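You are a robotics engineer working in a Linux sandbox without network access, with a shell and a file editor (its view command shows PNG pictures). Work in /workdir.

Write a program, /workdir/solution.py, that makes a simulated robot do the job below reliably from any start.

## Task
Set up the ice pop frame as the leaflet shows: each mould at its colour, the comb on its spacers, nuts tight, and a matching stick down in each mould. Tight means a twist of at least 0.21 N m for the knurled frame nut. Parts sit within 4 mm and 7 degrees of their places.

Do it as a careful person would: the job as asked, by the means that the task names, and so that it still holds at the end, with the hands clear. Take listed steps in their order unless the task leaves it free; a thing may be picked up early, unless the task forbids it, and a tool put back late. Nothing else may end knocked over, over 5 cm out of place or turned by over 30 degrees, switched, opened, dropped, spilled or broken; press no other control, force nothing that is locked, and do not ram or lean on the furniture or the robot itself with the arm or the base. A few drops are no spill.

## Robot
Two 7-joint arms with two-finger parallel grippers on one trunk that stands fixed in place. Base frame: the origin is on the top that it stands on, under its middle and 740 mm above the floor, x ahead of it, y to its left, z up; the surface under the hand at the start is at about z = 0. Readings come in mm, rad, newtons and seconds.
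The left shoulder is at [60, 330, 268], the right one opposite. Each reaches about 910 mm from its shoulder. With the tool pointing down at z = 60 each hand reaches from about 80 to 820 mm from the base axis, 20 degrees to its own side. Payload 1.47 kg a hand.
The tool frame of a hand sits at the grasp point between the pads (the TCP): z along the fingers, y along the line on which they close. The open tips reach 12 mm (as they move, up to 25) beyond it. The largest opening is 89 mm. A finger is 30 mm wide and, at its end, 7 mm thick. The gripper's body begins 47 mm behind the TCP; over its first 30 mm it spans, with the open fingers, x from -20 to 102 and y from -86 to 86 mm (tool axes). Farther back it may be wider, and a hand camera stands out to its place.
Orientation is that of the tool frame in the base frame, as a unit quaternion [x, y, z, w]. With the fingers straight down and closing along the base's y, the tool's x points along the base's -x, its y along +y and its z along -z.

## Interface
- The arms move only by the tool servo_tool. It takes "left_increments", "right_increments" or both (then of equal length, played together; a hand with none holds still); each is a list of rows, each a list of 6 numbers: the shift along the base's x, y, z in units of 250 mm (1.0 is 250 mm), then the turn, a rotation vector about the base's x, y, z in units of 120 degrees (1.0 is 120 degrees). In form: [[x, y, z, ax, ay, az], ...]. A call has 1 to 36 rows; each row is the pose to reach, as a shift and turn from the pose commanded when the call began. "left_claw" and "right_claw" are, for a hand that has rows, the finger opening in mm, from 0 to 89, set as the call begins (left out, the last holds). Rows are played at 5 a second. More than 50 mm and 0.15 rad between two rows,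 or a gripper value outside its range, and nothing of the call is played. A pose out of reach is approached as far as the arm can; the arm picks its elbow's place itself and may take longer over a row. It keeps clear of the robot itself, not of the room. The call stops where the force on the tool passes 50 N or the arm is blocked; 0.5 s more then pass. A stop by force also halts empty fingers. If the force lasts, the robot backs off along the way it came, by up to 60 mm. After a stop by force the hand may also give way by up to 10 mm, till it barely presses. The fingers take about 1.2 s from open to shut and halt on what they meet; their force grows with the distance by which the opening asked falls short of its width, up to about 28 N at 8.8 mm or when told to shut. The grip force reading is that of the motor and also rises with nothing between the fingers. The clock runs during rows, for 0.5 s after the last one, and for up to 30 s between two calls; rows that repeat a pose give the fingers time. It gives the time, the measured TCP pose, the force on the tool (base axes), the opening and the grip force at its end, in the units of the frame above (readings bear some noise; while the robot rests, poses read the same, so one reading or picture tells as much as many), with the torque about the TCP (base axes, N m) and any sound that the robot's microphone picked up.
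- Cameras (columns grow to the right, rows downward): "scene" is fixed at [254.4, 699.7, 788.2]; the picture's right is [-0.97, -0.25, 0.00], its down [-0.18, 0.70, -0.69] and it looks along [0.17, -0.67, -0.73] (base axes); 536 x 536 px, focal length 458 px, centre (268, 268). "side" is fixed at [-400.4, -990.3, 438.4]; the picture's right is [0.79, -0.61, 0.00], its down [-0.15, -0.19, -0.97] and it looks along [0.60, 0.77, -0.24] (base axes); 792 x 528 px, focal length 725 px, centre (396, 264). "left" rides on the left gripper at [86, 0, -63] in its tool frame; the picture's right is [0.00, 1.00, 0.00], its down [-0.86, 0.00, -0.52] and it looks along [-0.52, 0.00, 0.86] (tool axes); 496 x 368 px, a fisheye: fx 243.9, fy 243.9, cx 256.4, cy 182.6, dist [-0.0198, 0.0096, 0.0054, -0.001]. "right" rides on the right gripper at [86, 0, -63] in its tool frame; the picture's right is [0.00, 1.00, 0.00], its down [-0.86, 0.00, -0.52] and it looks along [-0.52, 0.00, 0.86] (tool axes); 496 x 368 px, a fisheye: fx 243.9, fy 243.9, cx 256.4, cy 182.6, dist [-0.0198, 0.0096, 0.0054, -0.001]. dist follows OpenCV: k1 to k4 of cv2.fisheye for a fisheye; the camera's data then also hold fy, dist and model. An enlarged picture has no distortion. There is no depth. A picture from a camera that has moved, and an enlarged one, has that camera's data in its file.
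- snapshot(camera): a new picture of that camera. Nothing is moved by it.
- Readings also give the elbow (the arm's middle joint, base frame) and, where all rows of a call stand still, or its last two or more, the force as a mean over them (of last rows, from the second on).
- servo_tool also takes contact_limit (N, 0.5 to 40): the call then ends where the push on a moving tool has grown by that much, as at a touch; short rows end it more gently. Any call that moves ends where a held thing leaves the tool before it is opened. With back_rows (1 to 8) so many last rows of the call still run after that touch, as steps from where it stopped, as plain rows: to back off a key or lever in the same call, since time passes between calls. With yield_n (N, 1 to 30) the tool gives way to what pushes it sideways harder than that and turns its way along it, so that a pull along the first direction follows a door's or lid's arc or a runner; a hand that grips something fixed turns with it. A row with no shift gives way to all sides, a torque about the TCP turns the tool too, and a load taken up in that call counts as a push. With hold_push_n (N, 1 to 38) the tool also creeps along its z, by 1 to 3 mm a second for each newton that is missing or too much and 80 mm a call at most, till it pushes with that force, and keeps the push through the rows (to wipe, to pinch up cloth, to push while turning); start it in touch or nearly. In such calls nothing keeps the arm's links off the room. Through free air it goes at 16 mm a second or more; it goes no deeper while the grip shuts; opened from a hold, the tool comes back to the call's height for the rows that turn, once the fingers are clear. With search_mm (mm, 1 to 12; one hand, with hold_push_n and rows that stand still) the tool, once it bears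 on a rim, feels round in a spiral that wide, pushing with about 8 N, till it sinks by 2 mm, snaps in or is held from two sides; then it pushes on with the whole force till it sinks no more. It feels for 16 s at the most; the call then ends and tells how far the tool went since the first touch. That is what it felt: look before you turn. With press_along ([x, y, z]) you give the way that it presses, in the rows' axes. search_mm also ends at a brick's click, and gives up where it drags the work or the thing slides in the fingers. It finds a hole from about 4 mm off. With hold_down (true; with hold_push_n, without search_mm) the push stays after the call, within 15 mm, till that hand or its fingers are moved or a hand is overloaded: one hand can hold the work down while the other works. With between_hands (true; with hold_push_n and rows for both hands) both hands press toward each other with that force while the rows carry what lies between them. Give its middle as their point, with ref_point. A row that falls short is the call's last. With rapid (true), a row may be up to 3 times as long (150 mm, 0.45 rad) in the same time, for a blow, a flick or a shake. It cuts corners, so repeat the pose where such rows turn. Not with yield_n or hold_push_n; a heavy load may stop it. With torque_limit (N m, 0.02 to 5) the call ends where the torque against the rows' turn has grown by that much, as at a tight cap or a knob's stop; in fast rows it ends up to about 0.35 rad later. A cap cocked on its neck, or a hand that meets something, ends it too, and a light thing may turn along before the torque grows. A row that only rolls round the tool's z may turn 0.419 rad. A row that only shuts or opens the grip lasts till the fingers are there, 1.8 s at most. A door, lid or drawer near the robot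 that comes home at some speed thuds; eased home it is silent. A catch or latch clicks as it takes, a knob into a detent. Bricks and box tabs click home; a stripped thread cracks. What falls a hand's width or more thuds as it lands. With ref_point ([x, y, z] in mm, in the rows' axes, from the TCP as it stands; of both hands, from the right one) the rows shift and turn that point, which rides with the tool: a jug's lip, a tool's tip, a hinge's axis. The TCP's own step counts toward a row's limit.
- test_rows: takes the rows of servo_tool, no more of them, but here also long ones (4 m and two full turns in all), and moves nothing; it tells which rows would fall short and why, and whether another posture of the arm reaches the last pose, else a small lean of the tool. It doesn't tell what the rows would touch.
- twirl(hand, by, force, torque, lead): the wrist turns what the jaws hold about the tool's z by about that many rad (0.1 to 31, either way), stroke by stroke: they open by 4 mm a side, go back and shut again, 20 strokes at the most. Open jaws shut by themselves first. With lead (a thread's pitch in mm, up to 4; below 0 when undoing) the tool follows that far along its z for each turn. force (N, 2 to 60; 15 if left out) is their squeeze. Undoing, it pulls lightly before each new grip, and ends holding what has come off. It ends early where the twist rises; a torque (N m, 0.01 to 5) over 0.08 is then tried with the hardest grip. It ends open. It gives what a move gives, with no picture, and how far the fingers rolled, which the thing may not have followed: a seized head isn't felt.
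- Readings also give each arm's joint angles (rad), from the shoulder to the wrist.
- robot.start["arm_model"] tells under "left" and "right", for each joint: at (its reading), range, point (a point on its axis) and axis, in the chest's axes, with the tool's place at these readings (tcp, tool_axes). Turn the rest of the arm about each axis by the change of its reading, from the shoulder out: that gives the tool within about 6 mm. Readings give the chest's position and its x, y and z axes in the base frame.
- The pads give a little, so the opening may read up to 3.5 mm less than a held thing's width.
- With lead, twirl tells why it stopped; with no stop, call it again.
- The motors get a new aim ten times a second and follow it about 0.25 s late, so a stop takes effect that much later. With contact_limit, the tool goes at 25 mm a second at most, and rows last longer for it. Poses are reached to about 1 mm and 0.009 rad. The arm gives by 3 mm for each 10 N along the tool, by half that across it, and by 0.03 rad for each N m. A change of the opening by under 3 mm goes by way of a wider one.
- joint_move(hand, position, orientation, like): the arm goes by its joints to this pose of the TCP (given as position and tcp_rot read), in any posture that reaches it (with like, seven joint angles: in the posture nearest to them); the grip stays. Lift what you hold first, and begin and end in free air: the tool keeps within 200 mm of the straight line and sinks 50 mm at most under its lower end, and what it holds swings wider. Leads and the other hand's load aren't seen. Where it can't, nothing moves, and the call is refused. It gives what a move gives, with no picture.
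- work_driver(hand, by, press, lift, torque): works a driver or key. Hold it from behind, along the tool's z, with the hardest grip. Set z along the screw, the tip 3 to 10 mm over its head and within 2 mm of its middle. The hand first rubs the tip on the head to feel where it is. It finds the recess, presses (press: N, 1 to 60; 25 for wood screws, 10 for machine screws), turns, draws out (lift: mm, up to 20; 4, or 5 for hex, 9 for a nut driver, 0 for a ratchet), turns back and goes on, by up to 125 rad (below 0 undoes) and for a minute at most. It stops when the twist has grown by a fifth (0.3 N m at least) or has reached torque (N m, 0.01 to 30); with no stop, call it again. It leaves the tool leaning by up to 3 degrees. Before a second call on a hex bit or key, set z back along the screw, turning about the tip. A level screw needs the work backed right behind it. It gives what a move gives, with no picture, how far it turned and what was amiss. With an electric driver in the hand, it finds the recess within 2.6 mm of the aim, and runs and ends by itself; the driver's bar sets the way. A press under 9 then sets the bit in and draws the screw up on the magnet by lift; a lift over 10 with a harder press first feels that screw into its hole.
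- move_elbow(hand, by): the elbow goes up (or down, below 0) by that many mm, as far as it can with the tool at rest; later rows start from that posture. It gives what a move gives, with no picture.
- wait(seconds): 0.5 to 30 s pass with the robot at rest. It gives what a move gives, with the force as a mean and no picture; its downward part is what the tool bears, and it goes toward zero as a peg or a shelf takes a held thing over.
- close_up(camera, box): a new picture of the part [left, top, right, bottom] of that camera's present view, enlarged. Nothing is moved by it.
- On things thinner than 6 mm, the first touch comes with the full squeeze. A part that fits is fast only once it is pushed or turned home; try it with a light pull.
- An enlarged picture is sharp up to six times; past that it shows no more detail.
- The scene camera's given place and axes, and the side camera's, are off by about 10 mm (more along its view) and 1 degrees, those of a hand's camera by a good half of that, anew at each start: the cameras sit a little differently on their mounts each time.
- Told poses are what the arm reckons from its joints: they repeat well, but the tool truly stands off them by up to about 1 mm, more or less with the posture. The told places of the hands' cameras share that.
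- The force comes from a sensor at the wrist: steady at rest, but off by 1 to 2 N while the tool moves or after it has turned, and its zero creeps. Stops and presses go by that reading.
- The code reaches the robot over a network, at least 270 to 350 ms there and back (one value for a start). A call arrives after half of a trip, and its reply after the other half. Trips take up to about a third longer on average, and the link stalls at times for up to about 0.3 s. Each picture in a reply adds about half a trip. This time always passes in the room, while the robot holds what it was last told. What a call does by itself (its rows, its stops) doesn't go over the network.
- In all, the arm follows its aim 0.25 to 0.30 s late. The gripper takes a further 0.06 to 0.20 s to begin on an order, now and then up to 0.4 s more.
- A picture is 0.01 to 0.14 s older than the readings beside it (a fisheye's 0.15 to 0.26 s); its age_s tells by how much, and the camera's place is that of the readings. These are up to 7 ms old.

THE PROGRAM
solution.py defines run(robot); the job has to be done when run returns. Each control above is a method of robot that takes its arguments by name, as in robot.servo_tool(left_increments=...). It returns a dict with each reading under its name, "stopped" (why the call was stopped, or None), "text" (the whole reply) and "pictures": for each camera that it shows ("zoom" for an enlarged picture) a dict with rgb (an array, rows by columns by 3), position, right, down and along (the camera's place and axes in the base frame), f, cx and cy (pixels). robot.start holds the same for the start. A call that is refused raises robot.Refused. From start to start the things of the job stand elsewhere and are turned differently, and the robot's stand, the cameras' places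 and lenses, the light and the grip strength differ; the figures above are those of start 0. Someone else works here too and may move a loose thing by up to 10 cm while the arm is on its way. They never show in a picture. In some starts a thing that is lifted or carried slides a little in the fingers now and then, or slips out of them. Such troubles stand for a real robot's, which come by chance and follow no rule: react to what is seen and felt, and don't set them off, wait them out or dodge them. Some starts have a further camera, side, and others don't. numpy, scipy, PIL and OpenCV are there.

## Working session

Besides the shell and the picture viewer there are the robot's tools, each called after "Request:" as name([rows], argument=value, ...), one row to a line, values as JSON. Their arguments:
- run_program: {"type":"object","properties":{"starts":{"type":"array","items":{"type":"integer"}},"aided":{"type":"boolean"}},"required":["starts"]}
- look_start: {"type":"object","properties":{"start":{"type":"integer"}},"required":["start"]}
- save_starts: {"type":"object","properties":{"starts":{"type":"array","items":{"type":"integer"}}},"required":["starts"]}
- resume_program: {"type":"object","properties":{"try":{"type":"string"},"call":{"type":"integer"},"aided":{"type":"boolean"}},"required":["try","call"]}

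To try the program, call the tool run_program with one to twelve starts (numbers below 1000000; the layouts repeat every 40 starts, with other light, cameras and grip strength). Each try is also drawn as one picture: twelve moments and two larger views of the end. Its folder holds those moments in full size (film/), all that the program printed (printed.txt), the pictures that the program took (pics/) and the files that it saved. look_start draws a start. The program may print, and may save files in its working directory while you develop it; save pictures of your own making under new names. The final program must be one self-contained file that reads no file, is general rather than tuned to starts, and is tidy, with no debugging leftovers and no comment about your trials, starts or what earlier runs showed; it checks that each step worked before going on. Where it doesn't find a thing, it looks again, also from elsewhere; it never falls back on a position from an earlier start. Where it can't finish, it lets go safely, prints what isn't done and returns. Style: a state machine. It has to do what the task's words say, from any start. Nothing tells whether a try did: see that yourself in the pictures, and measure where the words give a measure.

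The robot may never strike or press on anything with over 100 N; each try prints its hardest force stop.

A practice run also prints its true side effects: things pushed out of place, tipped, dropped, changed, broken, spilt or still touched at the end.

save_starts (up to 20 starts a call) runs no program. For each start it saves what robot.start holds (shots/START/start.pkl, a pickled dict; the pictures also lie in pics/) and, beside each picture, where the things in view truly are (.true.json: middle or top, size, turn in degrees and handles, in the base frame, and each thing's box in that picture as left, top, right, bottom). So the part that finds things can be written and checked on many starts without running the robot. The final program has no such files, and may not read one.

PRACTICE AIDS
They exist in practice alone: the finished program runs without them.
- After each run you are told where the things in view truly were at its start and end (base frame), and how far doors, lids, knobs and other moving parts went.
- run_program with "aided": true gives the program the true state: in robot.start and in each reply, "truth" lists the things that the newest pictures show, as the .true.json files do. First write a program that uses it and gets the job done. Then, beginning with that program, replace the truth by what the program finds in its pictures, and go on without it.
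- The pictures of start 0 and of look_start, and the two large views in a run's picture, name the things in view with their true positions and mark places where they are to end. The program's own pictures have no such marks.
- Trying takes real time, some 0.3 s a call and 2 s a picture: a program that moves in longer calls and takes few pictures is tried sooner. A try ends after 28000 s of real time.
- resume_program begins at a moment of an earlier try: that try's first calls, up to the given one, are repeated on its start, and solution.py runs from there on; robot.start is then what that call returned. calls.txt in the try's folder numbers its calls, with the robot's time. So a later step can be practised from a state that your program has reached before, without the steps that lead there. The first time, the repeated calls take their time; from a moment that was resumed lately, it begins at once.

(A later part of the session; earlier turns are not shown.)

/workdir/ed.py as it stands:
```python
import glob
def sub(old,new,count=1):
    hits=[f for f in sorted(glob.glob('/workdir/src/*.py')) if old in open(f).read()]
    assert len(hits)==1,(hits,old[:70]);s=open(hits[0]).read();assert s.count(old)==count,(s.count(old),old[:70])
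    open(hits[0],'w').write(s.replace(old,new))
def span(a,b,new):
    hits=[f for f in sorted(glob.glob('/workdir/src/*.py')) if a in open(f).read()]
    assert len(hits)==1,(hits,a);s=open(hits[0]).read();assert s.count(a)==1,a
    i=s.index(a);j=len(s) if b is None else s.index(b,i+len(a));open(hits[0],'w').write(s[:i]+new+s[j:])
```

```bash
cd /workdir && cat src/a_geometry.py src/b_models.py
```

```text
"""Sets up the ice pop frame in the leaflet's order: moulds, spacers, comb, nuts, sticks.

Every thing is found by fitting its shape to pictures from the hand cameras. Lengths are in mm,
angles in rad, and a pose is a 4 x 4 matrix in the base frame unless its name says otherwise.
"""
import contextlib
import functools
import itertools

import cv2
import numpy as np
from scipy import fft, ndimage
from scipy.spatial import ConvexHull, distance
from scipy.spatial.transform import Rotation

DEG = np.pi / 180
X, Y, Z = np.eye(3)
HANDS = ("left", "right")


# ---------------------------------------------------------------- geometry

def norm(v):
    return np.sqrt(np.sum(np.square(v), axis=-1))


def unit(v):
    return v / np.maximum(norm(v), 1e-9)[..., None]


def wrap(angle):
    return (angle + np.pi) % (2 * np.pi) - np.pi


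def shift(v):
    pose = np.eye(4)
    pose[:3, 3] = v
    return pose


def turn(vector):
    pose = np.eye(4)
    pose[:3, :3] = cv2.Rodrigues(np.asarray(vector, float))[0]
    return pose


def inverse(pose):
    back = np.eye(4)
    back[:3, :3] = pose[:3, :3].T
    back[:3, 3] = -back[:3, :3] @ pose[:3, 3]
    return back


def apply(pose, points):
    return np.asarray(points, float) @ pose[:3, :3].T + pose[:3, 3]


def flat(x, y, yaw, z=0.0):
    return shift([x, y, z]) @ turn(Z * yaw)


def heading(v):
    return np.arctan2(v[1], v[0])


def turn_between(a, b):
    """The rotation vector, in base axes, that takes pose a to pose b."""
    return Rotation.from_matrix(b[:3, :3] @ a[:3, :3].T).as_rotvec()


def lean_between(u, v):
    """The shortest rotation vector that takes direction u to direction v."""
    axis = np.cross(u, v)
    if norm(axis) < 1e-6:
        axis = np.cross(u, Y if abs(u[1]) < 0.9 else X)
    return unit(axis) * np.arccos(np.clip(u @ v, -1, 1))


def about(point, vector):
    return shift(point) @ turn(vector) @ shift(-np.asarray(point))


def tilt_of(pose):
    return np.arccos(np.clip(pose[2, 2], -1, 1))


# ---------------------------------------------------------------- shapes

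def oblong(sx, sy, z, corner=0.0, at=(0, 0), steps=4):
    """A level ring of points round a rectangle, whose corners may be rounded."""
    ring = []
    for k, (u, v) in enumerate([(1, 1), (-1, 1), (-1, -1), (1, -1)]):
        for a in (k + np.linspace(0, 1, steps + 1 if corner else 1)) * np.pi / 2:
            ring.append([at[0] + u * (sx / 2 - corner) + corner * np.cos(a),
                         at[1] + v * (sy / 2 - corner) + corner * np.sin(a), z])
    return np.array(ring)


def circle(diameter, z, at=(0, 0), steps=28):
    a = np.arange(steps) * 2 * np.pi / steps
    return np.c_[at[0] + diameter / 2 * np.cos(a), at[1] + diameter / 2 * np.sin(a), np.full(steps, z)]


class Solid:
    """A convex solid through rings of points, given from the lowest up."""

    def __init__(self, *rings, drawn=True):
        rings = np.array(rings)
        after = np.roll(rings, -1, axis=1)
        sides = unit(np.cross(after[:-1] - rings[:-1], rings[1:] - rings[:-1]))
        top = unit(np.cross(rings[0], after[0]).sum(0))
        caps = np.broadcast_to(top, rings[:1].shape)
        faces = np.concatenate([-caps, sides, caps])
        level = np.stack([rings, after, faces[:-1], faces[1:]], axis=2)
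        rising = np.stack([rings[:-1], rings[1:], sides, np.roll(sides, 1, axis=1)], axis=2)
        edges = np.concatenate([level, rising]).reshape(-1, 4, 3)
        self.edges = edges if drawn else edges[:0]
        self.corners = rings.reshape(-1, 3)
        self.normals = np.vstack([sides.reshape(-1, 3), -top, top])
        on_face = np.vstack([rings[:-1].reshape(-1, 3), rings[0, 0], rings[-1, 0]])
        self.offsets = np.sum(self.normals * on_face, axis=1)
        self.middle = self.corners.mean(0)
        self.radius = norm(self.corners - self.middle).max()

    def cuts(self, eye, points):
        """Which of the lines from the eye to these points pass through the solid."""
        rays = points - eye
        along = np.clip(rays @ (self.middle - eye) / np.sum(rays * rays, axis=1), 0, 1)
        near = norm(eye + rays * along[:, None] - self.middle) < self.radius
        if near.any():
            slope = rays[near] @ self.normals.T
            slope[slope == 0] = 1e-9
            at = (self.offsets - 0.2 - self.normals @ eye) / slope
            near[near] = np.where(slope < 0, at, 0).max(1) < np.minimum(np.where(slope > 0, at, 1).min(1), 1)
        return near


def block(sx, sy, low, high, at=(0, 0), drawn=True):
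    return Solid(oblong(sx, sy, low, at=at), oblong(sx, sy, high, at=at), drawn=drawn)


def box(sx, sy, low, high, at=(0, 0), corner=0.0, pose=np.eye(4)):
    """A box for planning: its pose, its half sizes and the radius of its upright corners."""
    return pose @ shift([*at, (low + high) / 2]), np.array([sx, sy, high - low]) / 2, corner


class Shape:
    """Solids and the rims of their holes, as points along every edge that can show in a picture.

    A rim is a ring with the way that its face looks. The boxes stand for the shape when moves are planned.
    """

    def __init__(self, solids, rims=(), spacing=2.0, boxes=()):
        self.solids, self.boxes = solids, boxes
        edges = [s.edges for s in solids]
        for ring, normal in rims:
            facing = np.broadcast_to(normal, ring.shape)
            edges.append(np.stack([ring, np.roll(ring, -1, axis=0), facing, facing], axis=1))
        edges = np.concatenate(edges)
        counts = np.ceil(norm(edges[:, 1] - edges[:, 0]) / spacing + 0.013).astype(int)
        along = np.concatenate([(np.arange(n) + 0.5) / n for n in counts])[:, None]
        start, end, self.face_a, self.face_b = np.repeat(edges, counts, axis=0).transpose(1, 0, 2)
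        self.points = start + along * (end - start)
        self.tangents = unit(end - start)
        bend = np.sum(self.face_a * self.face_b, axis=1)
        self.on_rim = np.all(self.face_a == self.face_b, axis=1)
        self.sharp = (bend < 0.75) | self.on_rim
        self.corners = np.vstack([s.corners for s in solids])
        self.low, self.high = self.corners.min(0), self.corners.max(0)
        self.middle = (self.low + self.high) / 2
        self.radius = norm(self.corners - self.middle).max()

    def hides(self, eye, points):
        hidden = np.zeros(len(points), bool)
        for solid in self.solids:
            hidden |= solid.cuts(eye, points)
        return hidden


# ---------------------------------------------------------------- the things of the job

SLOTS = (np.arange(6) - 2.5) * 48
STUDS = (-170.0, 170.0)
PLATE_TOP, STUD_TOP = 80.0, 130.0
RIM_FOOT, MOULD_TOP = 70.0, 84.0
SPACER_TOP, COMB_TOP, NUT_TOP = 22.0, 12.0, 18.0
BLADE_TOP, STICK_TOP = 71.0, 116.0
CUPS = [(60 * i, 43 * j) for i in (-1, 0, 1) for j in (-1, 1)]
TABLE_SIZE = np.array([812.0, 1287.0])

FRAME = Shape(
    [block(372, 90, 77, PLATE_TOP), block(296, 3, 54, PLATE_TOP + 0.4, (0, -45.5), drawn=False)]
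    + [block(3, 90, 0, 77, (x, 0), drawn=False) for x in (-184.5, 184.5)]
    + [block(372, 90, 0, 4, drawn=False)]
    + [Solid(circle(7.9, PLATE_TOP, (x, 0)), circle(7.9, STUD_TOP - 0.9, (x, 0)), circle(6.1, STUD_TOP, (x, 0)))
       for x in STUDS],
    [(np.array([[-148, -47, PLATE_TOP], [148, -47, PLATE_TOP]]), np.array([Z, -Z]))]
    + [(oblong(27.6, 51.6, PLATE_TOP, at=(x, 0)), Z) for x in SLOTS]
    + [(oblong(27.6, 51.6, 77, at=(x, 0)), np.array([-Y, X, Y, -X])) for x in SLOTS],
    spacing=2.5,
    boxes=[box(372, 92, 0, PLATE_TOP, (0, -1))] + [box(8, 8, PLATE_TOP, STUD_TOP, (x, 0), 4) for x in STUDS])
MOULD = Shape(
    [Solid(oblong(32, 56, RIM_FOOT, 8), oblong(32, 56, MOULD_TOP, 8)),
     Solid(oblong(19, 43, 0, 6), oblong(26, 50, RIM_FOOT, 7))],
    [(oblong(21.6, 45.6, MOULD_TOP, 4), Z)],
    boxes=[box(32, 56, RIM_FOOT, MOULD_TOP, corner=8), box(24, 48, 0, RIM_FOOT, corner=6)])
SPACER = Shape(
    [Solid(circle(20, 0), circle(20, SPACER_TOP))], [(circle(11.6, SPACER_TOP), Z), (circle(11.6, 0), -Z)],
    spacing=1.5, boxes=[box(20, 20, 0, SPACER_TOP, corner=10)])
COMB = Shape(
    [block(368, 36, 0, COMB_TOP)],
    [(oblong(13, 17, COMB_TOP, at=(x, 0)), Z) for x in SLOTS] + [(circle(9.5, COMB_TOP, (x, 0)), Z) for x in STUDS]
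    + [(oblong(4, 9.5, COMB_TOP, at=(x, -13.25)), Z) for x in SLOTS],
    spacing=2.5, boxes=[box(368, 36, 0, COMB_TOP)])
NUT = Shape(
    [Solid(circle(27.2, 6), circle(27.2, NUT_TOP - 1.5), circle(26, NUT_TOP)), Solid(circle(18, 0), circle(18, 6))],
    [(circle(8.4, NUT_TOP), Z)],
    spacing=1.6, boxes=[box(28, 28, 6, NUT_TOP, corner=14), box(18, 18, 0, 6, corner=9)])
STICK = Shape(
    [Solid(oblong(12, 16, BLADE_TOP, 3, steps=2), oblong(12, 16, STICK_TOP - 3, 3, steps=2),
           oblong(9, 12, STICK_TOP, 3, steps=2)),
     Solid(oblong(1, 8, 0), oblong(3, 10, 6), oblong(3, 10, BLADE_TOP))],
    spacing=1.5, boxes=[box(12, 16, BLADE_TOP, STICK_TOP, corner=3), box(3, 10, 0, BLADE_TOP)])
RACK = Shape(
    [block(180, 160, 0, 5.5)] + [block(30, 54, 5.5, 29, at, drawn=False) for at in CUPS],
    [(oblong(sx, sy, 29, corner, at, 1), Z) for at in CUPS for sx, sy, corner in ((23, 47, 3), (30.4, 54.6, 4))],
    spacing=6, boxes=[box(180, 160, 0, 6)] + [box(31, 55, 0, 29, at, 5) for at in CUPS])
HOLDER = Shape([block(150, 110, 0, 74)], spacing=5, boxes=[box(151, 111, 0, 75)])
LEAFLET = Shape(
    [Solid(oblong(408, 2, 6), oblong(408, 2, 264, at=(0, 152))), block(408, 195, 0, 3, (0, 97), drawn=False)],
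    spacing=10,
    boxes=[box(410, 60, 0, 305, (0, 27), pose=turn(X * -30.5 * DEG)), box(410, 200, 0, 5, (0, 98)),
           box(410, 100, 0, 170, (0, 150))])
TABLE = Shape(
    [block(*TABLE_SIZE, -1, 0)], spacing=8,
    boxes=[box(1000, 5000, 0, 3000, (TABLE_SIZE[0] / 2 + 520, 0)),
           box(900, 1000, 0, 180, (0, TABLE_SIZE[1] / 2 + 650)),
           box(5000, 1000, 0, 3000, (0, -TABLE_SIZE[1] / 2 - 750))])


def tip_reach(opening):
    """How far the finger tips reach beyond the TCP."""
    return np.sqrt(55 ** 2 - ((opening - 18) / 2) ** 2) - 30


def finger_layer(width, start, end, inner, outer, corner, drawn=True):
    rings = [oblong(width, end - start, depth, corner, (0, (start + end) / 2), 3) for depth in (inner, outer)]
    return Solid(*[apply(turn(X * -np.pi / 2), ring) for ring in rings], drawn=drawn)


FINGER = Shape([finger_layer(29, 0.7, 40, 0, 1.5, 4.5), finger_layer(30, 0, 40, 1.5, 7.3, 4.5),
                finger_layer(16, 10, 55, 7.3, 13.8, 6)], spacing=1.5)
KNUCKLE = Shape([Solid(oblong(28, 60, -85, at=(0, 14)), oblong(28, 52, -66, at=(0, 18)),
                       oblong(28, 18, -39, at=(0, 7)))], spacing=50)
PALM = Shape([Solid(oblong(66, 90, -135), oblong(44, 100, -47))], spacing=50)

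COLUMN = Shape([Solid(circle(127, 0), circle(127, 8)), Solid(circle(104, 8), circle(94, 50), circle(94, 310)),
                block(50, 60, 15, 60, (-72, 0))], spacing=50)
STAND = Shape([Solid(circle(104, 0, (-10, 0)), circle(104, 45, (-10, 0))), block(190, 60, 45, 100, (-40, 0)),
               Solid(circle(44, 100, (-35, 0)), circle(44, 300, (-62, 0)))], spacing=50)


def finger_poses(opening):
    return [turn(Z * side) @ shift([0, opening / 2, tip_reach(opening)]) for side in (0, np.pi)]


NO_BALLS = np.zeros((0, 4))
FINGER_BALLS = np.array(
    [[x, 3.7, z, 3.7] for x in (-11.3, -3.8, 3.8, 11.3) for z in (-3.7, -10)]
    + [[x, 3.7, z, 3.7] for x in (-11.3, 11.3) for z in (-17, -24, -31, -37)]
    + [[x, 9.5, z, 5] for x in (-3.3, 3.3) for z in (-14, -22, -30, -38)])
PALM_BALLS = np.array(
    [[0, y, -66, 22] for y in (-31, -10, 10, 31)] + [[0, y, -98, 29] for y in (-20, 20)]
    + [[-38, 0, -92, 20], [-38, 0, -112, 20], [86, 0, -63, 20], [62, 0, -80, 9], [45, 0, -91, 9]]
    + [[0, 0, z, 43] for z in (-135, -170, -205, -245)])


@functools.cache
def hand_balls(opening):
    """Balls (x, y, z, radius) that cover a hand, in the tool frame."""
    link = np.linspace([6, opening / 2 + 12, tip_reach(opening) - 47, 7.5],
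                       [6, 47 + 0.37 * opening, -37 - 0.35 * opening, 6.5], 5)
    links = [link * [x, y, 1, 1] for x in (-1, 1) for y in (-1, 1)]
    return np.vstack([move_balls(pose, FINGER_BALLS) for pose in finger_poses(opening)] + links + [PALM_BALLS])


def move_balls(pose, balls):
    return np.c_[apply(pose, balls[:, :3]), balls[:, 3]]


@functools.cache
def shape_balls(shape):
    """Balls that cover a shape's boxes."""
    balls = []
    for pose, half, _ in shape.boxes:
        counts = np.ceil(half / 9.5).astype(int)
        cells = itertools.product(*[(2 * np.arange(n) + 1 - n) / n for n in counts])
        balls += [[*apply(pose, half * cell), 0.85 * norm(half / counts)] for cell in cells]
    return np.array(balls)


class Kind:
    """A kind of loose part.

    Its rests are the turns by which it may lie, and its likenesses the half turns that keep its outline. It is
    gripped at one height, across one of its widths (by the hand's yaw), with the tips one of its depths beyond.
    """

    def __init__(self, name, shape, rests, likenesses, grip_height, widths, depths, bulk=None):
        self.name, self.shape = name, shape
        self.grip_height, self.widths, self.depths = grip_height, widths, depths
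        self.is_round = len(widths) > 4
        self.rests = [np.eye(4)] + [turn(vector * DEG) for vector in rests]
        corners = (bulk or shape).corners
        self.middle = (corners.min(0) + corners.max(0)) / 2
        self.size = np.ptp(corners, axis=0)
        self.likenesses = [about(self.middle, axis * np.pi) for axis in likenesses]
        hull, dice = ConvexHull(corners), np.random.default_rng(0)
        a, b, c = corners[hull.simplices].transpose(1, 0, 2)
        areas = np.cumsum(norm(np.cross(b - a, c - a)))
        faces = np.searchsorted(areas, (np.arange(160) + 0.5) / 160 * areas[-1])
        self.skin = np.einsum("nk,nkj->nj", dice.dirichlet([1, 1, 1], 160), corners[hull.simplices[faces]])
        self.skin_normals = hull.equations[faces, :3] * hull.area / 160
        self.area = hull.area


MOULDS = Kind("mould", MOULD, [Y * 84.7, X * 84.7, Y * 180], [], 77, {0: 56, 90: 32, 180: 56, 270: 32}, (5, 1))
SPACERS = Kind("spacer", SPACER, [Y * 90], [], 13, dict.fromkeys(range(0, 360, 5), 20), (8, 3))
COMBS = Kind("comb", COMB, [], [Z], 6, {0: 36, 180: 36}, (4.7, 1))
NUTS = Kind("nut", NUT, [Y * 90, Y * 180], [Y], 12, dict.fromkeys(range(0, 360, 5), 28), (7, 3))
STICKS = Kind("stick", STICK, [Y * 90, X * 90], [Y], 98, {0: 16, 90: 12, 180: 16, 270: 12}, (13, 3, -1),
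              bulk=STICK.solids[0])
FLAVOURS = ("orange", "pink", "green")
PARTS = ([(MOULDS, colour, 2) for colour in FLAVOURS] + [(SPACERS, "white", 2), (COMBS, "blue", 1), (NUTS, "yellow", 2)]
         + [(STICKS, colour, 2) for colour in FLAVOURS])
```

```bash
cd /workdir && grep -n "'''" e1.py | awk -F"'''" '{print NF-1, substr($0,1,70)}' | tail -50; tail -c 100 e1.py | od -c | tail
```

```text
1 2:sub('''    boxes=[box(1000, 5000, 0, 3000, (TABLE_SIZE[0] / 2 + 520,
2 3:''','''    boxes=[box(1000, 5000, 0, 3000, (TABLE_SIZE[0] / 2 + 505,
1 5:''')
1 9:span("    def take(self, part):","def seats_for",'''    def take(sel
1 16:''')
1 17:sub('''        plan.goal = shift(-Z * min(run_down, plan.goal[2, 3]
2 18:''','''        plan.goal = shift(-Z * min(run_down, THREAD_RUN + (p
1 19:''')
1 20:span("        guesses = [(0, 0, 0.1, 0.12)","        share, pose = 
1 32:''')
1 33:sub('''        self.at_rest = norm(levelling) < lean and abs(above)
2 36:''','''        if norm(levelling) < lean and abs(above) < gap:
1 39:''')
3 40:sub('''It is at rest if it lies in one of its kind's ways on someth
1 41:sub('''        self.known = {}
2 42:''','''        self.rests = [rest for rest in part.kind.rests if pa
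1 44:''')
1 48:sub('''            costs[norm(points - point) < 90] = np.inf
2 50:''','''            costs[norm(points - point) < 90] = np.inf
1 58:''')
1 59:sub('''        grips = grips_of(self.part.kind)
2 63:''','''        grips = grips_of(self.part.kind)
1 65:''')
3 66:sub('''class GripPlanner:''','''def lean_costs(kind, pose, goal):
1 73:class GripPlanner:''')
1 74:span('''    for part, seat in pairs:
4 75:        gaps = {other:''','''    for part, _ in pairs:''','''    fo
1 79:''')
3 80:sub('''    def plan_drag(self):''','''    def blockers(self):
1 92:    def plan_drag(self):''')
0000000   o   u   n   t   ]       i   f       S   p   a   c   e   (   [
0000020   o   t   h   e   r   ]   )   .   g   a   p   (   h   a   n   d
0000040   ,       f   l   o   o   r   =   F   a   l   s   e   )       <
0000060       9   ]  \n                                   r   e   t   u
0000100   r   n       [   ]  \n  \n                   d   e   f       p
0000120   l   a   n   _   d   r   a   g   (   s   e   l   f   )   :   '
0000140   '   '   )  \n
0000144
```

```bash
cd /workdir && cat src/c_vision.py src/d_search.py
```

```text
# ---------------------------------------------------------------- pictures

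HUES = {"orange": (12, 42), "yellow": (43, 70), "green": (105, 175), "blue": (200, 245), "pink": (305, 357)}
COLOURS = ["dark", "white"] + list(HUES)
BALL_POINTS = 1.08 * unit(np.array([v for v in itertools.product((-1, 0, 1), repeat=3) if any(v)], float))


class Body:
    """A shape somewhere in the room. One that moves between views may be there only in one of them."""

    def __init__(self, shape, pose, colour=None, only_in=None):
        self.shape, self.pose, self.colour, self.only_in = shape, pose, colour, only_in

    @property
    def middle(self):
        return apply(self.pose, self.shape.middle)

    @property
    def heights(self):
        return apply(self.pose, self.shape.corners)[:, 2]

    def hides(self, eye, points):
        back = inverse(self.pose)
        return self.shape.hides(apply(back, eye), apply(back, points))


class Mount:
    """How a camera truly sits, from where it is said to sit."""

    def __init__(self):
        self.pose = np.eye(4)


class View:
    """A picture without distortion, with its camera, and the robot's parts as bodies and balls."""

    def __init__(self, picture, mount, robot_bodies=(), balls=NO_BALLS):
        self.rgb = cv2.GaussianBlur(np.asarray(picture["rgb"], np.float32), (0, 0), 0.7)
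        self.size = np.array(self.rgb.shape[1::-1])
        self.told = camera_pose(picture)
        self.f = picture["f"]
        self.centre = np.array([picture["cx"], picture["cy"]]) - 0.5
        self.mount, self.robot_bodies = mount, list(robot_bodies)
        local = apply(inverse(self.told), balls[:, :3])
        aside = np.abs(local[:, :2]) - 1.6 * balls[:, 3:]
        self.balls = balls[np.all(aside * self.f < local[:, 2:] * self.size / 2, axis=1) & (local[:, 2] > 0)]
        self.colours = sort_colours(self.rgb)

    @property
    def pose(self):
        return self.told @ self.mount.pose

    @property
    def eye(self):
        return self.pose[:3, 3]

    def project(self, points):
        local = apply(inverse(self.pose), points)
        return self.centre + self.f * local[..., :2] / np.maximum(local[..., 2:], 1.0)

    def at_height(self, pixels, z):
        """The points at height z that these pixels show."""
        rays = np.c_[(pixels - self.centre) / self.f, np.ones(len(pixels))] @ self.pose[:3, :3].T
        return self.eye + rays * (z - self.eye[2]) / np.minimum(rays[:, 2:], -0.01)

    def holds(self, pixels, border=0):
        return np.all((pixels >= border) & (pixels <= self.size - 1 - border), axis=-1)

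    def behind_arm(self, points):
        rays, centres = points - self.eye, self.balls[:, :3] - self.eye
        along = np.clip(unit(rays) @ centres.T, 0, norm(rays)[:, None])
        apart = np.sum(centres ** 2, axis=1) - 2 * along * (unit(rays) @ centres.T) + along ** 2
        return np.any(apart < self.balls[:, 3] ** 2, axis=1)

    def shows(self, points, bodies=()):
        shown = self.holds(self.project(points), 5) & ~self.behind_arm(points)
        for body in itertools.chain(bodies, self.robot_bodies):
            shown &= ~body.hides(self.eye, points)
        return shown

    def scale(self, point):
        """Pixels for each mm at this point."""
        return self.f / max(apply(inverse(self.pose), point)[2], 40.0)

    def mask(self, colour):
        return self.colours == COLOURS.index(colour)

    def covered(self, bodies, grow=0, balls=()):
        """The pixels that these bodies and balls cover, grown by so many."""
        clouds = [apply(body.pose, solid.corners) for body in bodies for solid in body.shape.solids]
        covered = np.zeros(self.colours.shape, np.uint8)
        for cloud in clouds + [ball[:3] + ball[3] * BALL_POINTS for ball in balls]:
            if apply(inverse(self.pose), cloud)[:, 2].max() > 20:
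                corners = np.int32(np.clip(self.project(cloud), -9000, 9000) * 8)
                cv2.fillConvexPoly(covered, cv2.convexHull(corners), 1, shift=3)
        return cv2.dilate(covered, np.ones((2 * grow + 1,) * 2, np.uint8)) > 0

    def open_pixels(self, bodies=(), grow=1):
        return ~self.covered(self.robot_bodies, 3, self.balls) & ~self.covered(bodies, grow)


def camera_pose(picture):
    pose = shift(picture["position"])
    axes = np.column_stack([picture["right"], picture["down"], picture["along"]])
    pose[:3, :3] = Rotation.from_matrix(axes).as_matrix()
    return pose


def sort_colours(rgb):
    """Each pixel's index in COLOURS, once the cast of the grey surroundings is taken out."""
    some = rgb[::4, ::4].reshape(-1, 3)
    grey = some[(np.ptp(some, axis=1) < 0.25 * some.max(1)) & (some.max(1) > 35) & (some.max(1) < 245)]
    cast = grey.mean(0) if len(grey) > 200 else np.ones(3)
    hue, strength, value = cv2.split(cv2.cvtColor(rgb * np.float32(cast.mean() / cast), cv2.COLOR_RGB2HSV))
    table_value = np.percentile(grey.max(1), 35) if len(grey) > 200 else 80
    nearby = cv2.medianBlur(np.uint8(np.minimum(value, 255)), 45)
    colours = np.uint8((strength < 0.27) & (value > np.minimum(np.clip(1.55 * table_value, 85, 150), 1.22 * nearby + 6)))
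    vivid = (strength > 0.27) & (strength * value > 14)
    for name, (low, high) in HUES.items():
        colours[vivid & (hue >= low) & (hue <= high) & ((name != "blue") | (strength > 0.42))] = COLOURS.index(name)
    return colours


def sample(image, pixels):
    pixels = np.float32(pixels)
    return cv2.remap(image, pixels[..., 0], pixels[..., 1], cv2.INTER_LINEAR, borderMode=cv2.BORDER_REPLICATE)


# ---------------------------------------------------------------- fitting shapes to pictures

class Trace:
    """The edges that a body should show in a view, and what the picture holds across each of them."""

    def __init__(self, view, body, others, reach, by_colour=False):
        shape, camera = body.shape, view.pose
        eye = apply(inverse(body.pose), camera[:3, 3])
        sight = eye - shape.points
        front_a = np.sum(shape.face_a * sight, axis=1) > 0
        front_b = np.sum(shape.face_b * sight, axis=1) > 0
        outline = front_a != front_b
        index = np.flatnonzero(outline if by_colour else outline | (shape.sharp & front_a))
        index = index[view.holds(view.project(apply(body.pose, shape.points[index])), 3) & (body.only_in in (None, view))]
        index = index[~shape.hides(eye, shape.points[index]) | shape.on_rim[index]]
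        index = index[~view.behind_arm(apply(body.pose, shape.points[index]))]
        if by_colour:
            beside = shape.points[index] + 0.6 * (shape.face_a + shape.face_b)[index]
            index = index[~shape.hides(eye, eye + 3 * (beside - eye))]
        for other in itertools.chain(others, view.robot_bodies):
            if other is not body and len(index) and may_overlap(camera[:3, 3], body, other):
                index = index[~other.hides(camera[:3, 3], apply(body.pose, shape.points[index]))]
        self.index, self.reach = index, reach
        if not len(index):
            return
        axes = body.pose[:3, :3].T
        self.points = apply(body.pose, shape.points[index])
        self.pixels = view.project(self.points)
        along = unit(view.project(self.points + 0.1 * shape.tangents[index] @ axes) - self.pixels)
        outward = view.project(self.points + 0.1 * (shape.face_a + shape.face_b)[index] @ axes) - self.pixels
        across = along[:, ::-1] * [1, -1]
        across[np.sum(across * outward, axis=1) < 0] *= -1
        local = apply(inverse(camera), self.points)
        slope = np.c_[across, -np.sum(across * local[:, :2], axis=1) / local[:, 2]]
        self.gain = (slope * view.f / local[:, 2:]) @ camera[:3, :3].T
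        line = self.pixels[:, None] + np.arange(-reach - 2, reach + 3)[:, None] * across[:, None]
        image = np.float32(view.mask(body.colour)) if by_colour else view.rgb
        profile = sum(sample(image, line + k * along[:, None]) for k in (-1.5, 0, 1.5)) / 3
        if by_colour:
            profile = ndimage.gaussian_filter1d(profile, 1.0, axis=1)
            self.contrast = 10 * np.maximum(profile[:, :-2] - profile[:, 2:], 0)
        else:
            change = norm(profile[:, 2:] - profile[:, :-2])
            self.contrast = change / (3 + 0.035 * profile[:, 1:-1].mean(2))

    def edges(self):
        """For each point, how many pixels off its likeliest edge lies, and how clear that is (0 to 1)."""
        before, here, after = self.contrast[:, :-2], self.contrast[:, 1:-1], self.contrast[:, 2:]
        steps = np.arange(-self.reach, self.reach + 1)
        peak = (here >= before) & (here > after) & (here > 0.8)
        clear = np.where(peak, here / (here + 2), 0)
        best = np.argmax(clear * np.exp(-np.square(steps / self.reach)), axis=1)
        pick = np.arange(len(best)), best
        a, b, c = before[pick], here[pick], after[pick]
        return steps[best] + np.clip(0.5 * (c - a) / np.maximum(2 * b - a - c, 1e-6), -0.5, 0.5), clear[pick]


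def may_overlap(eye, a, b):
    to_a, to_b = a.middle - eye, b.middle - eye
    far_a, far_b = np.sqrt(to_a @ to_a), np.sqrt(to_b @ to_b)
    if far_a < a.shape.radius or far_b < b.shape.radius:
        return True
    return to_a @ to_b > far_a * far_b * np.cos(np.arcsin(a.shape.radius / far_a) + np.arcsin(b.shape.radius / far_b))


class Freedom:
    """How far a fit may move a thing and its riders: the spread of three shifts (mm) and three turns (degrees)."""

    def __init__(self, thing, spread, axes=None, riders=()):
        self.things = [thing, *riders]
        self.spread = np.array(spread, float) * [1, 1, 1, DEG, DEG, DEG] + 1e-7
        self.axes = shift(thing.middle) if axes is None else axes
        self.first = [thing.pose for thing in self.things]
        self.moved = np.zeros(6)

    def move(self, step):
        self.moved += step
        for thing, first in zip(self.things, self.first):
            thing.pose = self.axes @ shift(self.moved[:3]) @ turn(self.moved[3:]) @ inverse(self.axes) @ first


def pixel_rates(trace, axes):
    """How the traced edges move in the picture with shifts along and turns about these axes."""
    lever = np.cross(trace.points - axes[:3, 3], trace.gain)
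    return np.c_[trace.gain @ axes[:3, :3], lever @ axes[:3, :3]]


ON_TABLE = (30, 30, 0, 0, 0, 20)
ANY_WAY = (30, 30, 30, 20, 20, 20)
ARM_ERROR = np.array([0.4, 0.4, 0.4, 0.06 * DEG, 0.06 * DEG, 0.06 * DEG])


def fit(views, bodies, others=(), reaches=(8, 4, 2, 2), by_colour=False, mounts=()):
    """Moves bodies and camera mounts (given as Freedoms) until their edges lie on those in the views.

    With several views, each camera may also stand a little off its told place.
    """
    free = list(bodies) + list(mounts)
    size = 6 * len(free)
    stiffness = np.concatenate([f.spread for f in free]) ** -2
    slack = np.diag((ARM_ERROR * (1 if len(views) > 1 else 1e-3)) ** -2)
    for reach in reaches:
        equations = []
        for view in views:
            rows = []
            for k, body, thing in [(k, body, thing) for k, body in enumerate(bodies) for thing in body.things]:
                trace = Trace(view, thing, others, reach, by_colour)
                if len(trace.index):
                    rates = np.zeros((len(trace.index), size + 6))
                    rates[:, 6 * k:6 * k + 6] = pixel_rates(trace, body.axes @ shift(body.moved[:3]))
                    rates[:, size:] = -pixel_rates(trace, view.pose)
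                    for j, mount in enumerate(mounts, len(bodies)):
                        if view.mount in mount.things:
                            rates[:, 6 * j:6 * j + 6] = rates[:, size:]
                    rows.append((rates, *trace.edges()))
            if rows:
                equations.append([np.concatenate(column) for column in zip(*rows)])
        errors = [offsets for _, offsets, _ in equations]
        for tolerance in (0.7 * reach, 0.45 * reach, 0.3 * reach, 0.3 * reach):
            matrix = np.diag(stiffness)
            pull = -stiffness * np.concatenate([f.moved for f in free])
            own_shares = []
            for (rates, offsets, clear), error in zip(equations, errors):
                weight = clear / np.square(1 + np.square(error / tolerance)) / max(1.0, 0.3 * reach) ** 2
                sums = (rates.T * weight) @ np.c_[rates, offsets]
                own = np.linalg.solve(sums[size:, size:-1] + slack, sums[size:])
                rest = sums[:size] - sums[:size, size:-1] @ own
                matrix += rest[:, :size]
                pull += rest[:, -1]
                own_shares.append(own)
            step = np.linalg.solve(matrix, pull)
            errors = [offsets - rates @ np.r_[step, own[:, -1] - own[:, :size] @ step]
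                      for (rates, offsets, _), own in zip(equations, own_shares)]
        for k, freedom in enumerate(free):
            freedom.move(step[6 * k:6 * k + 6])


def slide(views, body, others, span, directions=(X, Y), by_colour=False):
    """Shifts a body by up to span along two directions, to where most of its edges meet edges."""
    steps = np.linspace(-span, span, 41)
    moves = (steps[:, None, None] * directions[0] + steps[None, :, None] * directions[1]).reshape(-1, 3)
    votes = np.zeros(len(moves))
    for view in views:
        probe = Trace(view, body, others, 1, by_colour)
        if not len(probe.index):
            continue
        reach = int(np.clip(1.2 * span * np.median(norm(probe.gain)), 3, 150))
        trace = Trace(view, body, others, reach, by_colour)
        clear = ndimage.maximum_filter1d(trace.contrast / (trace.contrast + 2), 1 + 2 * (reach // 25), axis=1)
        clear = ndimage.gaussian_filter1d(clear, 0.5 + reach / 40, axis=1)
        clear = np.pad(clear - clear.mean(1, keepdims=True), ((0, 0), (1, 1)))
        column = np.clip(np.rint(trace.gain @ moves.T).astype(int) + reach + 2, 0, 2 * reach + 4)
        votes += np.take_along_axis(clear, column, axis=1).sum(0)
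    body.pose = shift(moves[np.argmax((votes + 1e-6) * (1 - 0.1 * norm(moves) / span))]) @ body.pose


def support(views, body, others=(), within=0.5):
    """The share of a body's edges that the views show within so many mm, and the number of points tried."""
    found = tried = 0
    for view in views:
        trace = Trace(view, body, others, int(np.clip(1.5 * within * view.scale(body.middle), 4, 12)))
        if len(trace.index):
            offsets, clear = trace.edges()
            found += np.sum((clear > 0) & (np.abs(offsets) < np.maximum(1.2, within * norm(trace.gain))))
            tried += len(offsets)
    return found / max(tried, 1), tried


# ---------------------------------------------------------------- finding things

class Ground:
    """A grid over a part of the room, on which views are laid as if all that they show were at one height."""

    def __init__(self, pose, size, cell):
        self.counts = [fft.next_fast_len(int(side / cell)) for side in size]
        self.cell = cell
        self.pose = pose @ shift([-cell * self.counts[0] / 2, -cell * self.counts[1] / 2, 0])
        rows, columns = np.indices(self.counts[::-1]) * cell
        self.points = apply(self.pose, np.dstack([columns, rows, 0 * rows]))

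    def lay(self, view, image, z):
        relative = inverse(view.pose) @ self.pose @ shift(Z * z)
        lens = np.array([[view.f, 0, view.centre[0]], [0, view.f, view.centre[1]], Z])
        warp = lens @ relative[:3, [0, 1, 3]] * [self.cell, self.cell, 1]
        laid = cv2.warpPerspective(image, warp, self.counts, flags=cv2.INTER_LINEAR | cv2.WARP_INVERSE_MAP)
        laid[(self.points + Z * z - view.eye) @ view.pose[:3, 2] < 30] = 0
        return laid

    def edges(self, views, z, known=()):
        """The edges at height z on which the views agree: their strength, and twice their angle as its phase."""
        total, count = 0, 1.5
        for view in views:
            shown = self.lay(view, np.uint8(view.open_pixels(known)), z)
            shown = cv2.erode(shown, np.ones((5, 5), np.uint8))
            laid = self.lay(view, np.log(cv2.GaussianBlur(view.rgb, (0, 0), self.cell / 5) + 25), z)
            slope = cv2.Sobel(laid, -1, 1, 0) + 1j * cv2.Sobel(laid, -1, 0, 1)
            doubled = np.square(slope).mean(2)
            total, count = total + shown * doubled / (np.abs(doubled) + 0.15), count + shown
        return ndimage.gaussian_filter(total / count, 0.8)

    def match(self, views, shape, heights, yaws, known=(), bears=()):
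        """The likeliest level poses of a shape, by its edges at these heights. It may have to bear some points."""
        layers = []
        for z in heights:
            level = (np.abs(shape.points[:, 2] - z) < 0.1) & (np.abs(shape.tangents[:, 2]) < 0.1)
            spectrum = fft.fft2(self.edges(views, z, known).astype(np.complex64))
            layers.append((spectrum, shape.points[level] @ [1, 1j, 0], shape.tangents[level] @ [1, 1j, 0]))
        peaks = []
        for yaw in yaws:
            total = 0
            for spectrum, points, tangents in layers:
                cells = points * np.exp(1j * yaw) / self.cell
                marks = np.zeros_like(spectrum)
                marks[np.rint(cells.imag).astype(int), np.rint(cells.real).astype(int)] = -tangents ** 2
                total = total + spectrum * np.conj(fft.fft2(marks) * np.complex64(np.exp(2j * yaw)))
            score = fft.ifft2(total).real
            turned = turn(Z * (yaw + heading(self.pose[:3, 0])))
            for point in bears:
                score *= np.all(np.abs((point - self.points) @ turned[:3, :2]) < shape.high[:2] - 30, axis=2)
            best = np.unravel_index(np.argmax(score), score.shape)
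            peaks.append((score[best], shift(self.points[best]) @ turned))
        poses = []
        for _, pose in sorted(peaks, key=lambda peak: -peak[0]):
            if all(norm(apply(pose, shape.corners) - apply(other, shape.corners)).max() > 8 * self.cell
                   for other in poses):
                poses.append(pose)
        return poses[:6]


def find_table(views, shoulders):
    ground = Ground(flat(350, 0, 0), (2300, 2700), 9.0)
    return Body(TABLE, ground.match(views, TABLE, [0], np.arange(-75, 76) * DEG, bears=shoulders)[0])


SOCKETS = {(MOULD, RACK): np.array([[x, y, 8.0] for x, y in CUPS]),
           (STICK, HOLDER): np.array([[x, y, 4.0] for x in (-48, 0, 48) for y in (-30, 30)])}
FIXTURES = {FRAME: ([PLATE_TOP], np.arange(0, 180, 1.5), None), LEAFLET: ([6, 264], np.arange(-130, -49, 1.5), None),
            RACK: ([5.5, 29], np.arange(0, 180, 3), "white"), HOLDER: ([74], np.arange(0, 180, 4), "white")}


def find_fixture(views, shape, table, known, least_share=0.45):
    """The frame, the leaflet, the rack or the stick holder, or None if the views don't show it well."""
    heights, yaws, colour = FIXTURES[shape]
    best, best_share = None, least_share
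    for pose in Ground(table.pose, TABLE_SIZE, 4.0).match(views, shape, heights, yaws * DEG, known):
        body = Body(shape, pose, colour)
        fit(views, [Freedom(body, ON_TABLE)], known, (4, 2))
        share = support(views, body, known)[0] * (min(1, 0.4 + colour_share(views, body, known)) if colour else 1)
        if share > best_share:
            best, best_share = body, share
        if best_share > 0.75:
            break
    return best


def colour_share(views, body, others):
    """The share of a body's open outline that has its colour."""
    others = [other for other in others if other is not body]
    solid = body.shape.solids[0]
    points = apply(body.pose, np.vstack([solid.middle + share * (solid.corners - solid.middle) for share in (0.4, 0.8)]))
    right = total = 1
    for view in views:
        shown = view.shows(points, [other for other in others if may_overlap(view.eye, body, other)])
        columns, rows = np.int32(np.rint(view.project(points[shown]))).T
        right, total = right + view.mask(body.colour)[rows, columns].sum(), total + len(rows)
    return right / total


class Part(Body):
    """A part of the job. It is at rest if it lies in one of its kind's ways on something level, and else it leans."""

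    def __init__(self, kind, colour, pose):
        super().__init__(kind.shape, pose, colour)
        self.kind = kind
        self.at_rest = self.studied = False
        self.seat = None

    def __str__(self):
        return f"{self.colour} {self.kind.name}"

    @property
    def bulk(self):
        return apply(self.pose, self.kind.middle)

    def balls(self):
        return move_balls(self.pose, shape_balls(self.shape))

    def freedom(self):
        return Freedom(self, (30, 30, 0, 0, 0, 0 if self.stands_round else 20) if self.at_rest else (3, 3, 3, 5, 5, 5))

    @property
    def stands_round(self):
        return self.kind.is_round and abs(self.pose[2, 2]) > 0.9

    def settle(self, bodies, lean=10 * DEG, gap=9.0):
        """Sets the part level on what is under it, if it is within that lean and gap of lying so."""
        twins = [self.pose @ turn(Z * angle) for angle in np.arange(0, 360, 3 if self.kind.is_round else 180) * DEG]
        twins += [twin @ about(self.kind.middle, X * np.pi) for twin in twins if self.kind is SPACERS]
        twin, rest = max(itertools.product(twins, self.kind.rests), key=lambda pair: pair[0][2, :3] @ pair[1][2, :3])
        levelling = lean_between(twin[:3, :3] @ rest[2, :3], Z)
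        pose = about(self.bulk, levelling) @ twin
        levels = [0.0]
        for body in bodies:
            local = apply(inverse(body.pose), self.bulk)
            if body is self or np.any(local[:2] < body.shape.low[:2]) or np.any(local[:2] > body.shape.high[:2]):
                continue
            levels.append(apply(body.pose, body.shape.solids[0].corners)[:, 2].max())
            for socket in SOCKETS.get((self.shape, body.shape), []):
                if norm(local - self.kind.middle - socket) < 14 and tilt_of(self.pose) < 2 * lean:
                    self.pose, self.at_rest = body.pose @ shift(socket), True
                    return
        above = min(apply(pose, self.shape.corners)[:, 2].min() - np.array(levels), key=abs)
        self.at_rest = norm(levelling) < lean and abs(above) < gap
        if self.at_rest:
            self.pose = shift(-Z * above) @ pose

    def refit(self, views, others, span=0.0):
        """Fits the part anew, from up to span away and in each of its likenesses. Returns its share of support."""
        start, results = self.pose, []
        for bonus, likeness in zip((0.02, 0), [np.eye(4)] + self.kind.likenesses):
            self.pose = start @ likeness
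            if self.kind is STICKS and self.pose[2, 2] < -0.7:
                continue
            if span:
                slide(views, self, others, span)
            fit(views, [self.freedom()], others, (6, 3, 2, 2) if span else (3, 2, 2))
            results.append((support(views, self, others)[0] + bonus, self.pose))
        share, self.pose = max(results, key=lambda pair: pair[0])
        return share


class Evidence:
    """For each view, how much each pixel speaks for or against a part of one kind and colour that isn't known yet."""

    def __init__(self, views, kind, colour, known):
        self.views, self.kind, self.weights = views, kind, []
        for view in views:
            own = view.mask(colour)
            fresh = own & view.open_pixels()
            for body in known:
                if (body.colour or "white") == colour:
                    over = [other for other in known if other.heights.min() > body.heights.max()]
                    fresh &= ~view.covered([body], 2 if colour == "white" else 1) | view.covered(over)
            _, patches, stats, middles = cv2.connectedComponentsWithStats(np.uint8(fresh))
            scales = np.array([view.scale(point) for point in view.at_height(np.nan_to_num(middles), 60)])
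            vast = stats[:, cv2.CC_STAT_AREA] > 1.2 * kind.area * scales ** 2
            weight = np.where(view.mask("dark") & ~view.covered(known), -1.0, -0.35)
            weight[own] = 0
            weight[fresh] = np.where(view.covered([b for b in known if b.colour is None]), 0.5, 1.0)[fresh]
            weight[fresh & vast[patches]] = -0.1
            self.weights.append(np.float32(weight * view.open_pixels()))

    def likely_points(self, ground, count, dice):
        """Points drawn from where the views agree on the colour."""
        heights = np.arange(8, 145, 12)
        votes = np.array([sum(ground.lay(view, weight, z) for view, weight in zip(self.views, self.weights))
                          for z in heights], float)
        votes = np.maximum(votes - 0.4 * votes.max(), 0) ** 2 + 1e-12
        layer, *cell = np.unravel_index(dice.choice(votes.size, count, p=votes.ravel() / votes.sum()), votes.shape)
        return ground.points[tuple(cell)] + heights[layer, None] * Z

    def score(self, middles, axes):
        """The weighted area that a part's outline covers in all views, for many poses at once."""
        skin = np.float32((self.kind.skin - self.kind.middle) @ axes.transpose(0, 2, 1) + middles[:, None])
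        total = 0
        for view, weight in zip(self.views, self.weights):
            pixels = np.float32(view.project(skin))
            areas = np.abs(np.einsum("hj,hjk->hk", unit(view.eye - middles), axes) @ self.kind.skin_normals.T) / 2
            total = total + np.sum(areas * cv2.remap(weight, pixels, None, cv2.INTER_LINEAR), axis=1)
        return total

    def evolve(self, middles, axes, tipping, dice):
        """The best score and pose that grow out of these poses by ever smaller random changes."""
        for spread in np.geomspace(1, 0.12, 9):
            lowest = ((self.kind.shape.corners - self.kind.middle) @ axes[:, 2].T).min(0)
            middles[:, 2] = np.maximum(middles[:, 2], -lowest)
            scores = self.score(middles, axes)
            order = np.argsort(-scores)
            kept = np.r_[order[:10], np.repeat(order[:20], 9)]
            middles, axes = middles[kept], axes[kept]
            steps = dice.normal(size=(2, 180, 3)) * spread
            middles[10:] += np.einsum("hjk,hk->hj", axes[10:], steps[0] * (2 + 0.07 * self.kind.size))
            angle = min(0.3, 16 / self.kind.size.max())
            axes[10:] = Rotation.from_rotvec(steps[1] * [tipping, tipping, 1] * angle).as_matrix() @ axes[10:]
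        pose = shift(middles[0])
        pose[:3, :3] = axes[0]
        return scores.max(), pose @ shift(-self.kind.middle)


def find_part(views, kind, colour, ground, known, least_share=0.5):
    """The likeliest part of this kind and colour besides the known things, or None."""
    evidence, dice = Evidence(views, kind, colour, known), np.random.default_rng(len(views))
    middles = evidence.likely_points(ground, 500, dice)
    yaws = Rotation.from_rotvec(dice.uniform(0, 2 * np.pi, (500, 1)) * Z).as_matrix()
    found = [evidence.evolve(middles.copy(), yaws @ rest[:3, :3], 0, dice) for rest in kind.rests]
    top, pose = max(found, key=lambda pair: pair[0])
    if kind in (MOULDS, STICKS):
        middles = apply(pose, kind.middle) + 5 * dice.normal(size=(500, 3))
        found.append(evidence.evolve(middles, Rotation.random(500, dice).as_matrix(), 1, dice))
        top = max(top, found[-1][0])
    best, best_merit = None, 0.0
    for score, pose in found:
        if score > max(0.75 * top, 0.17 * kind.area):
            part = Part(kind, colour, pose)
            part.settle(known, gap=60 if kind is COMBS else 9)
            share = part.refit(views, known)
            merit = share + 0.5 * score / top + 0.12 * part.at_rest + 0.06 * (tilt_of(part.pose) < 0.01)
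            if share >= least_share and merit > best_merit:
                best, best_merit = part, merit
    return best
```

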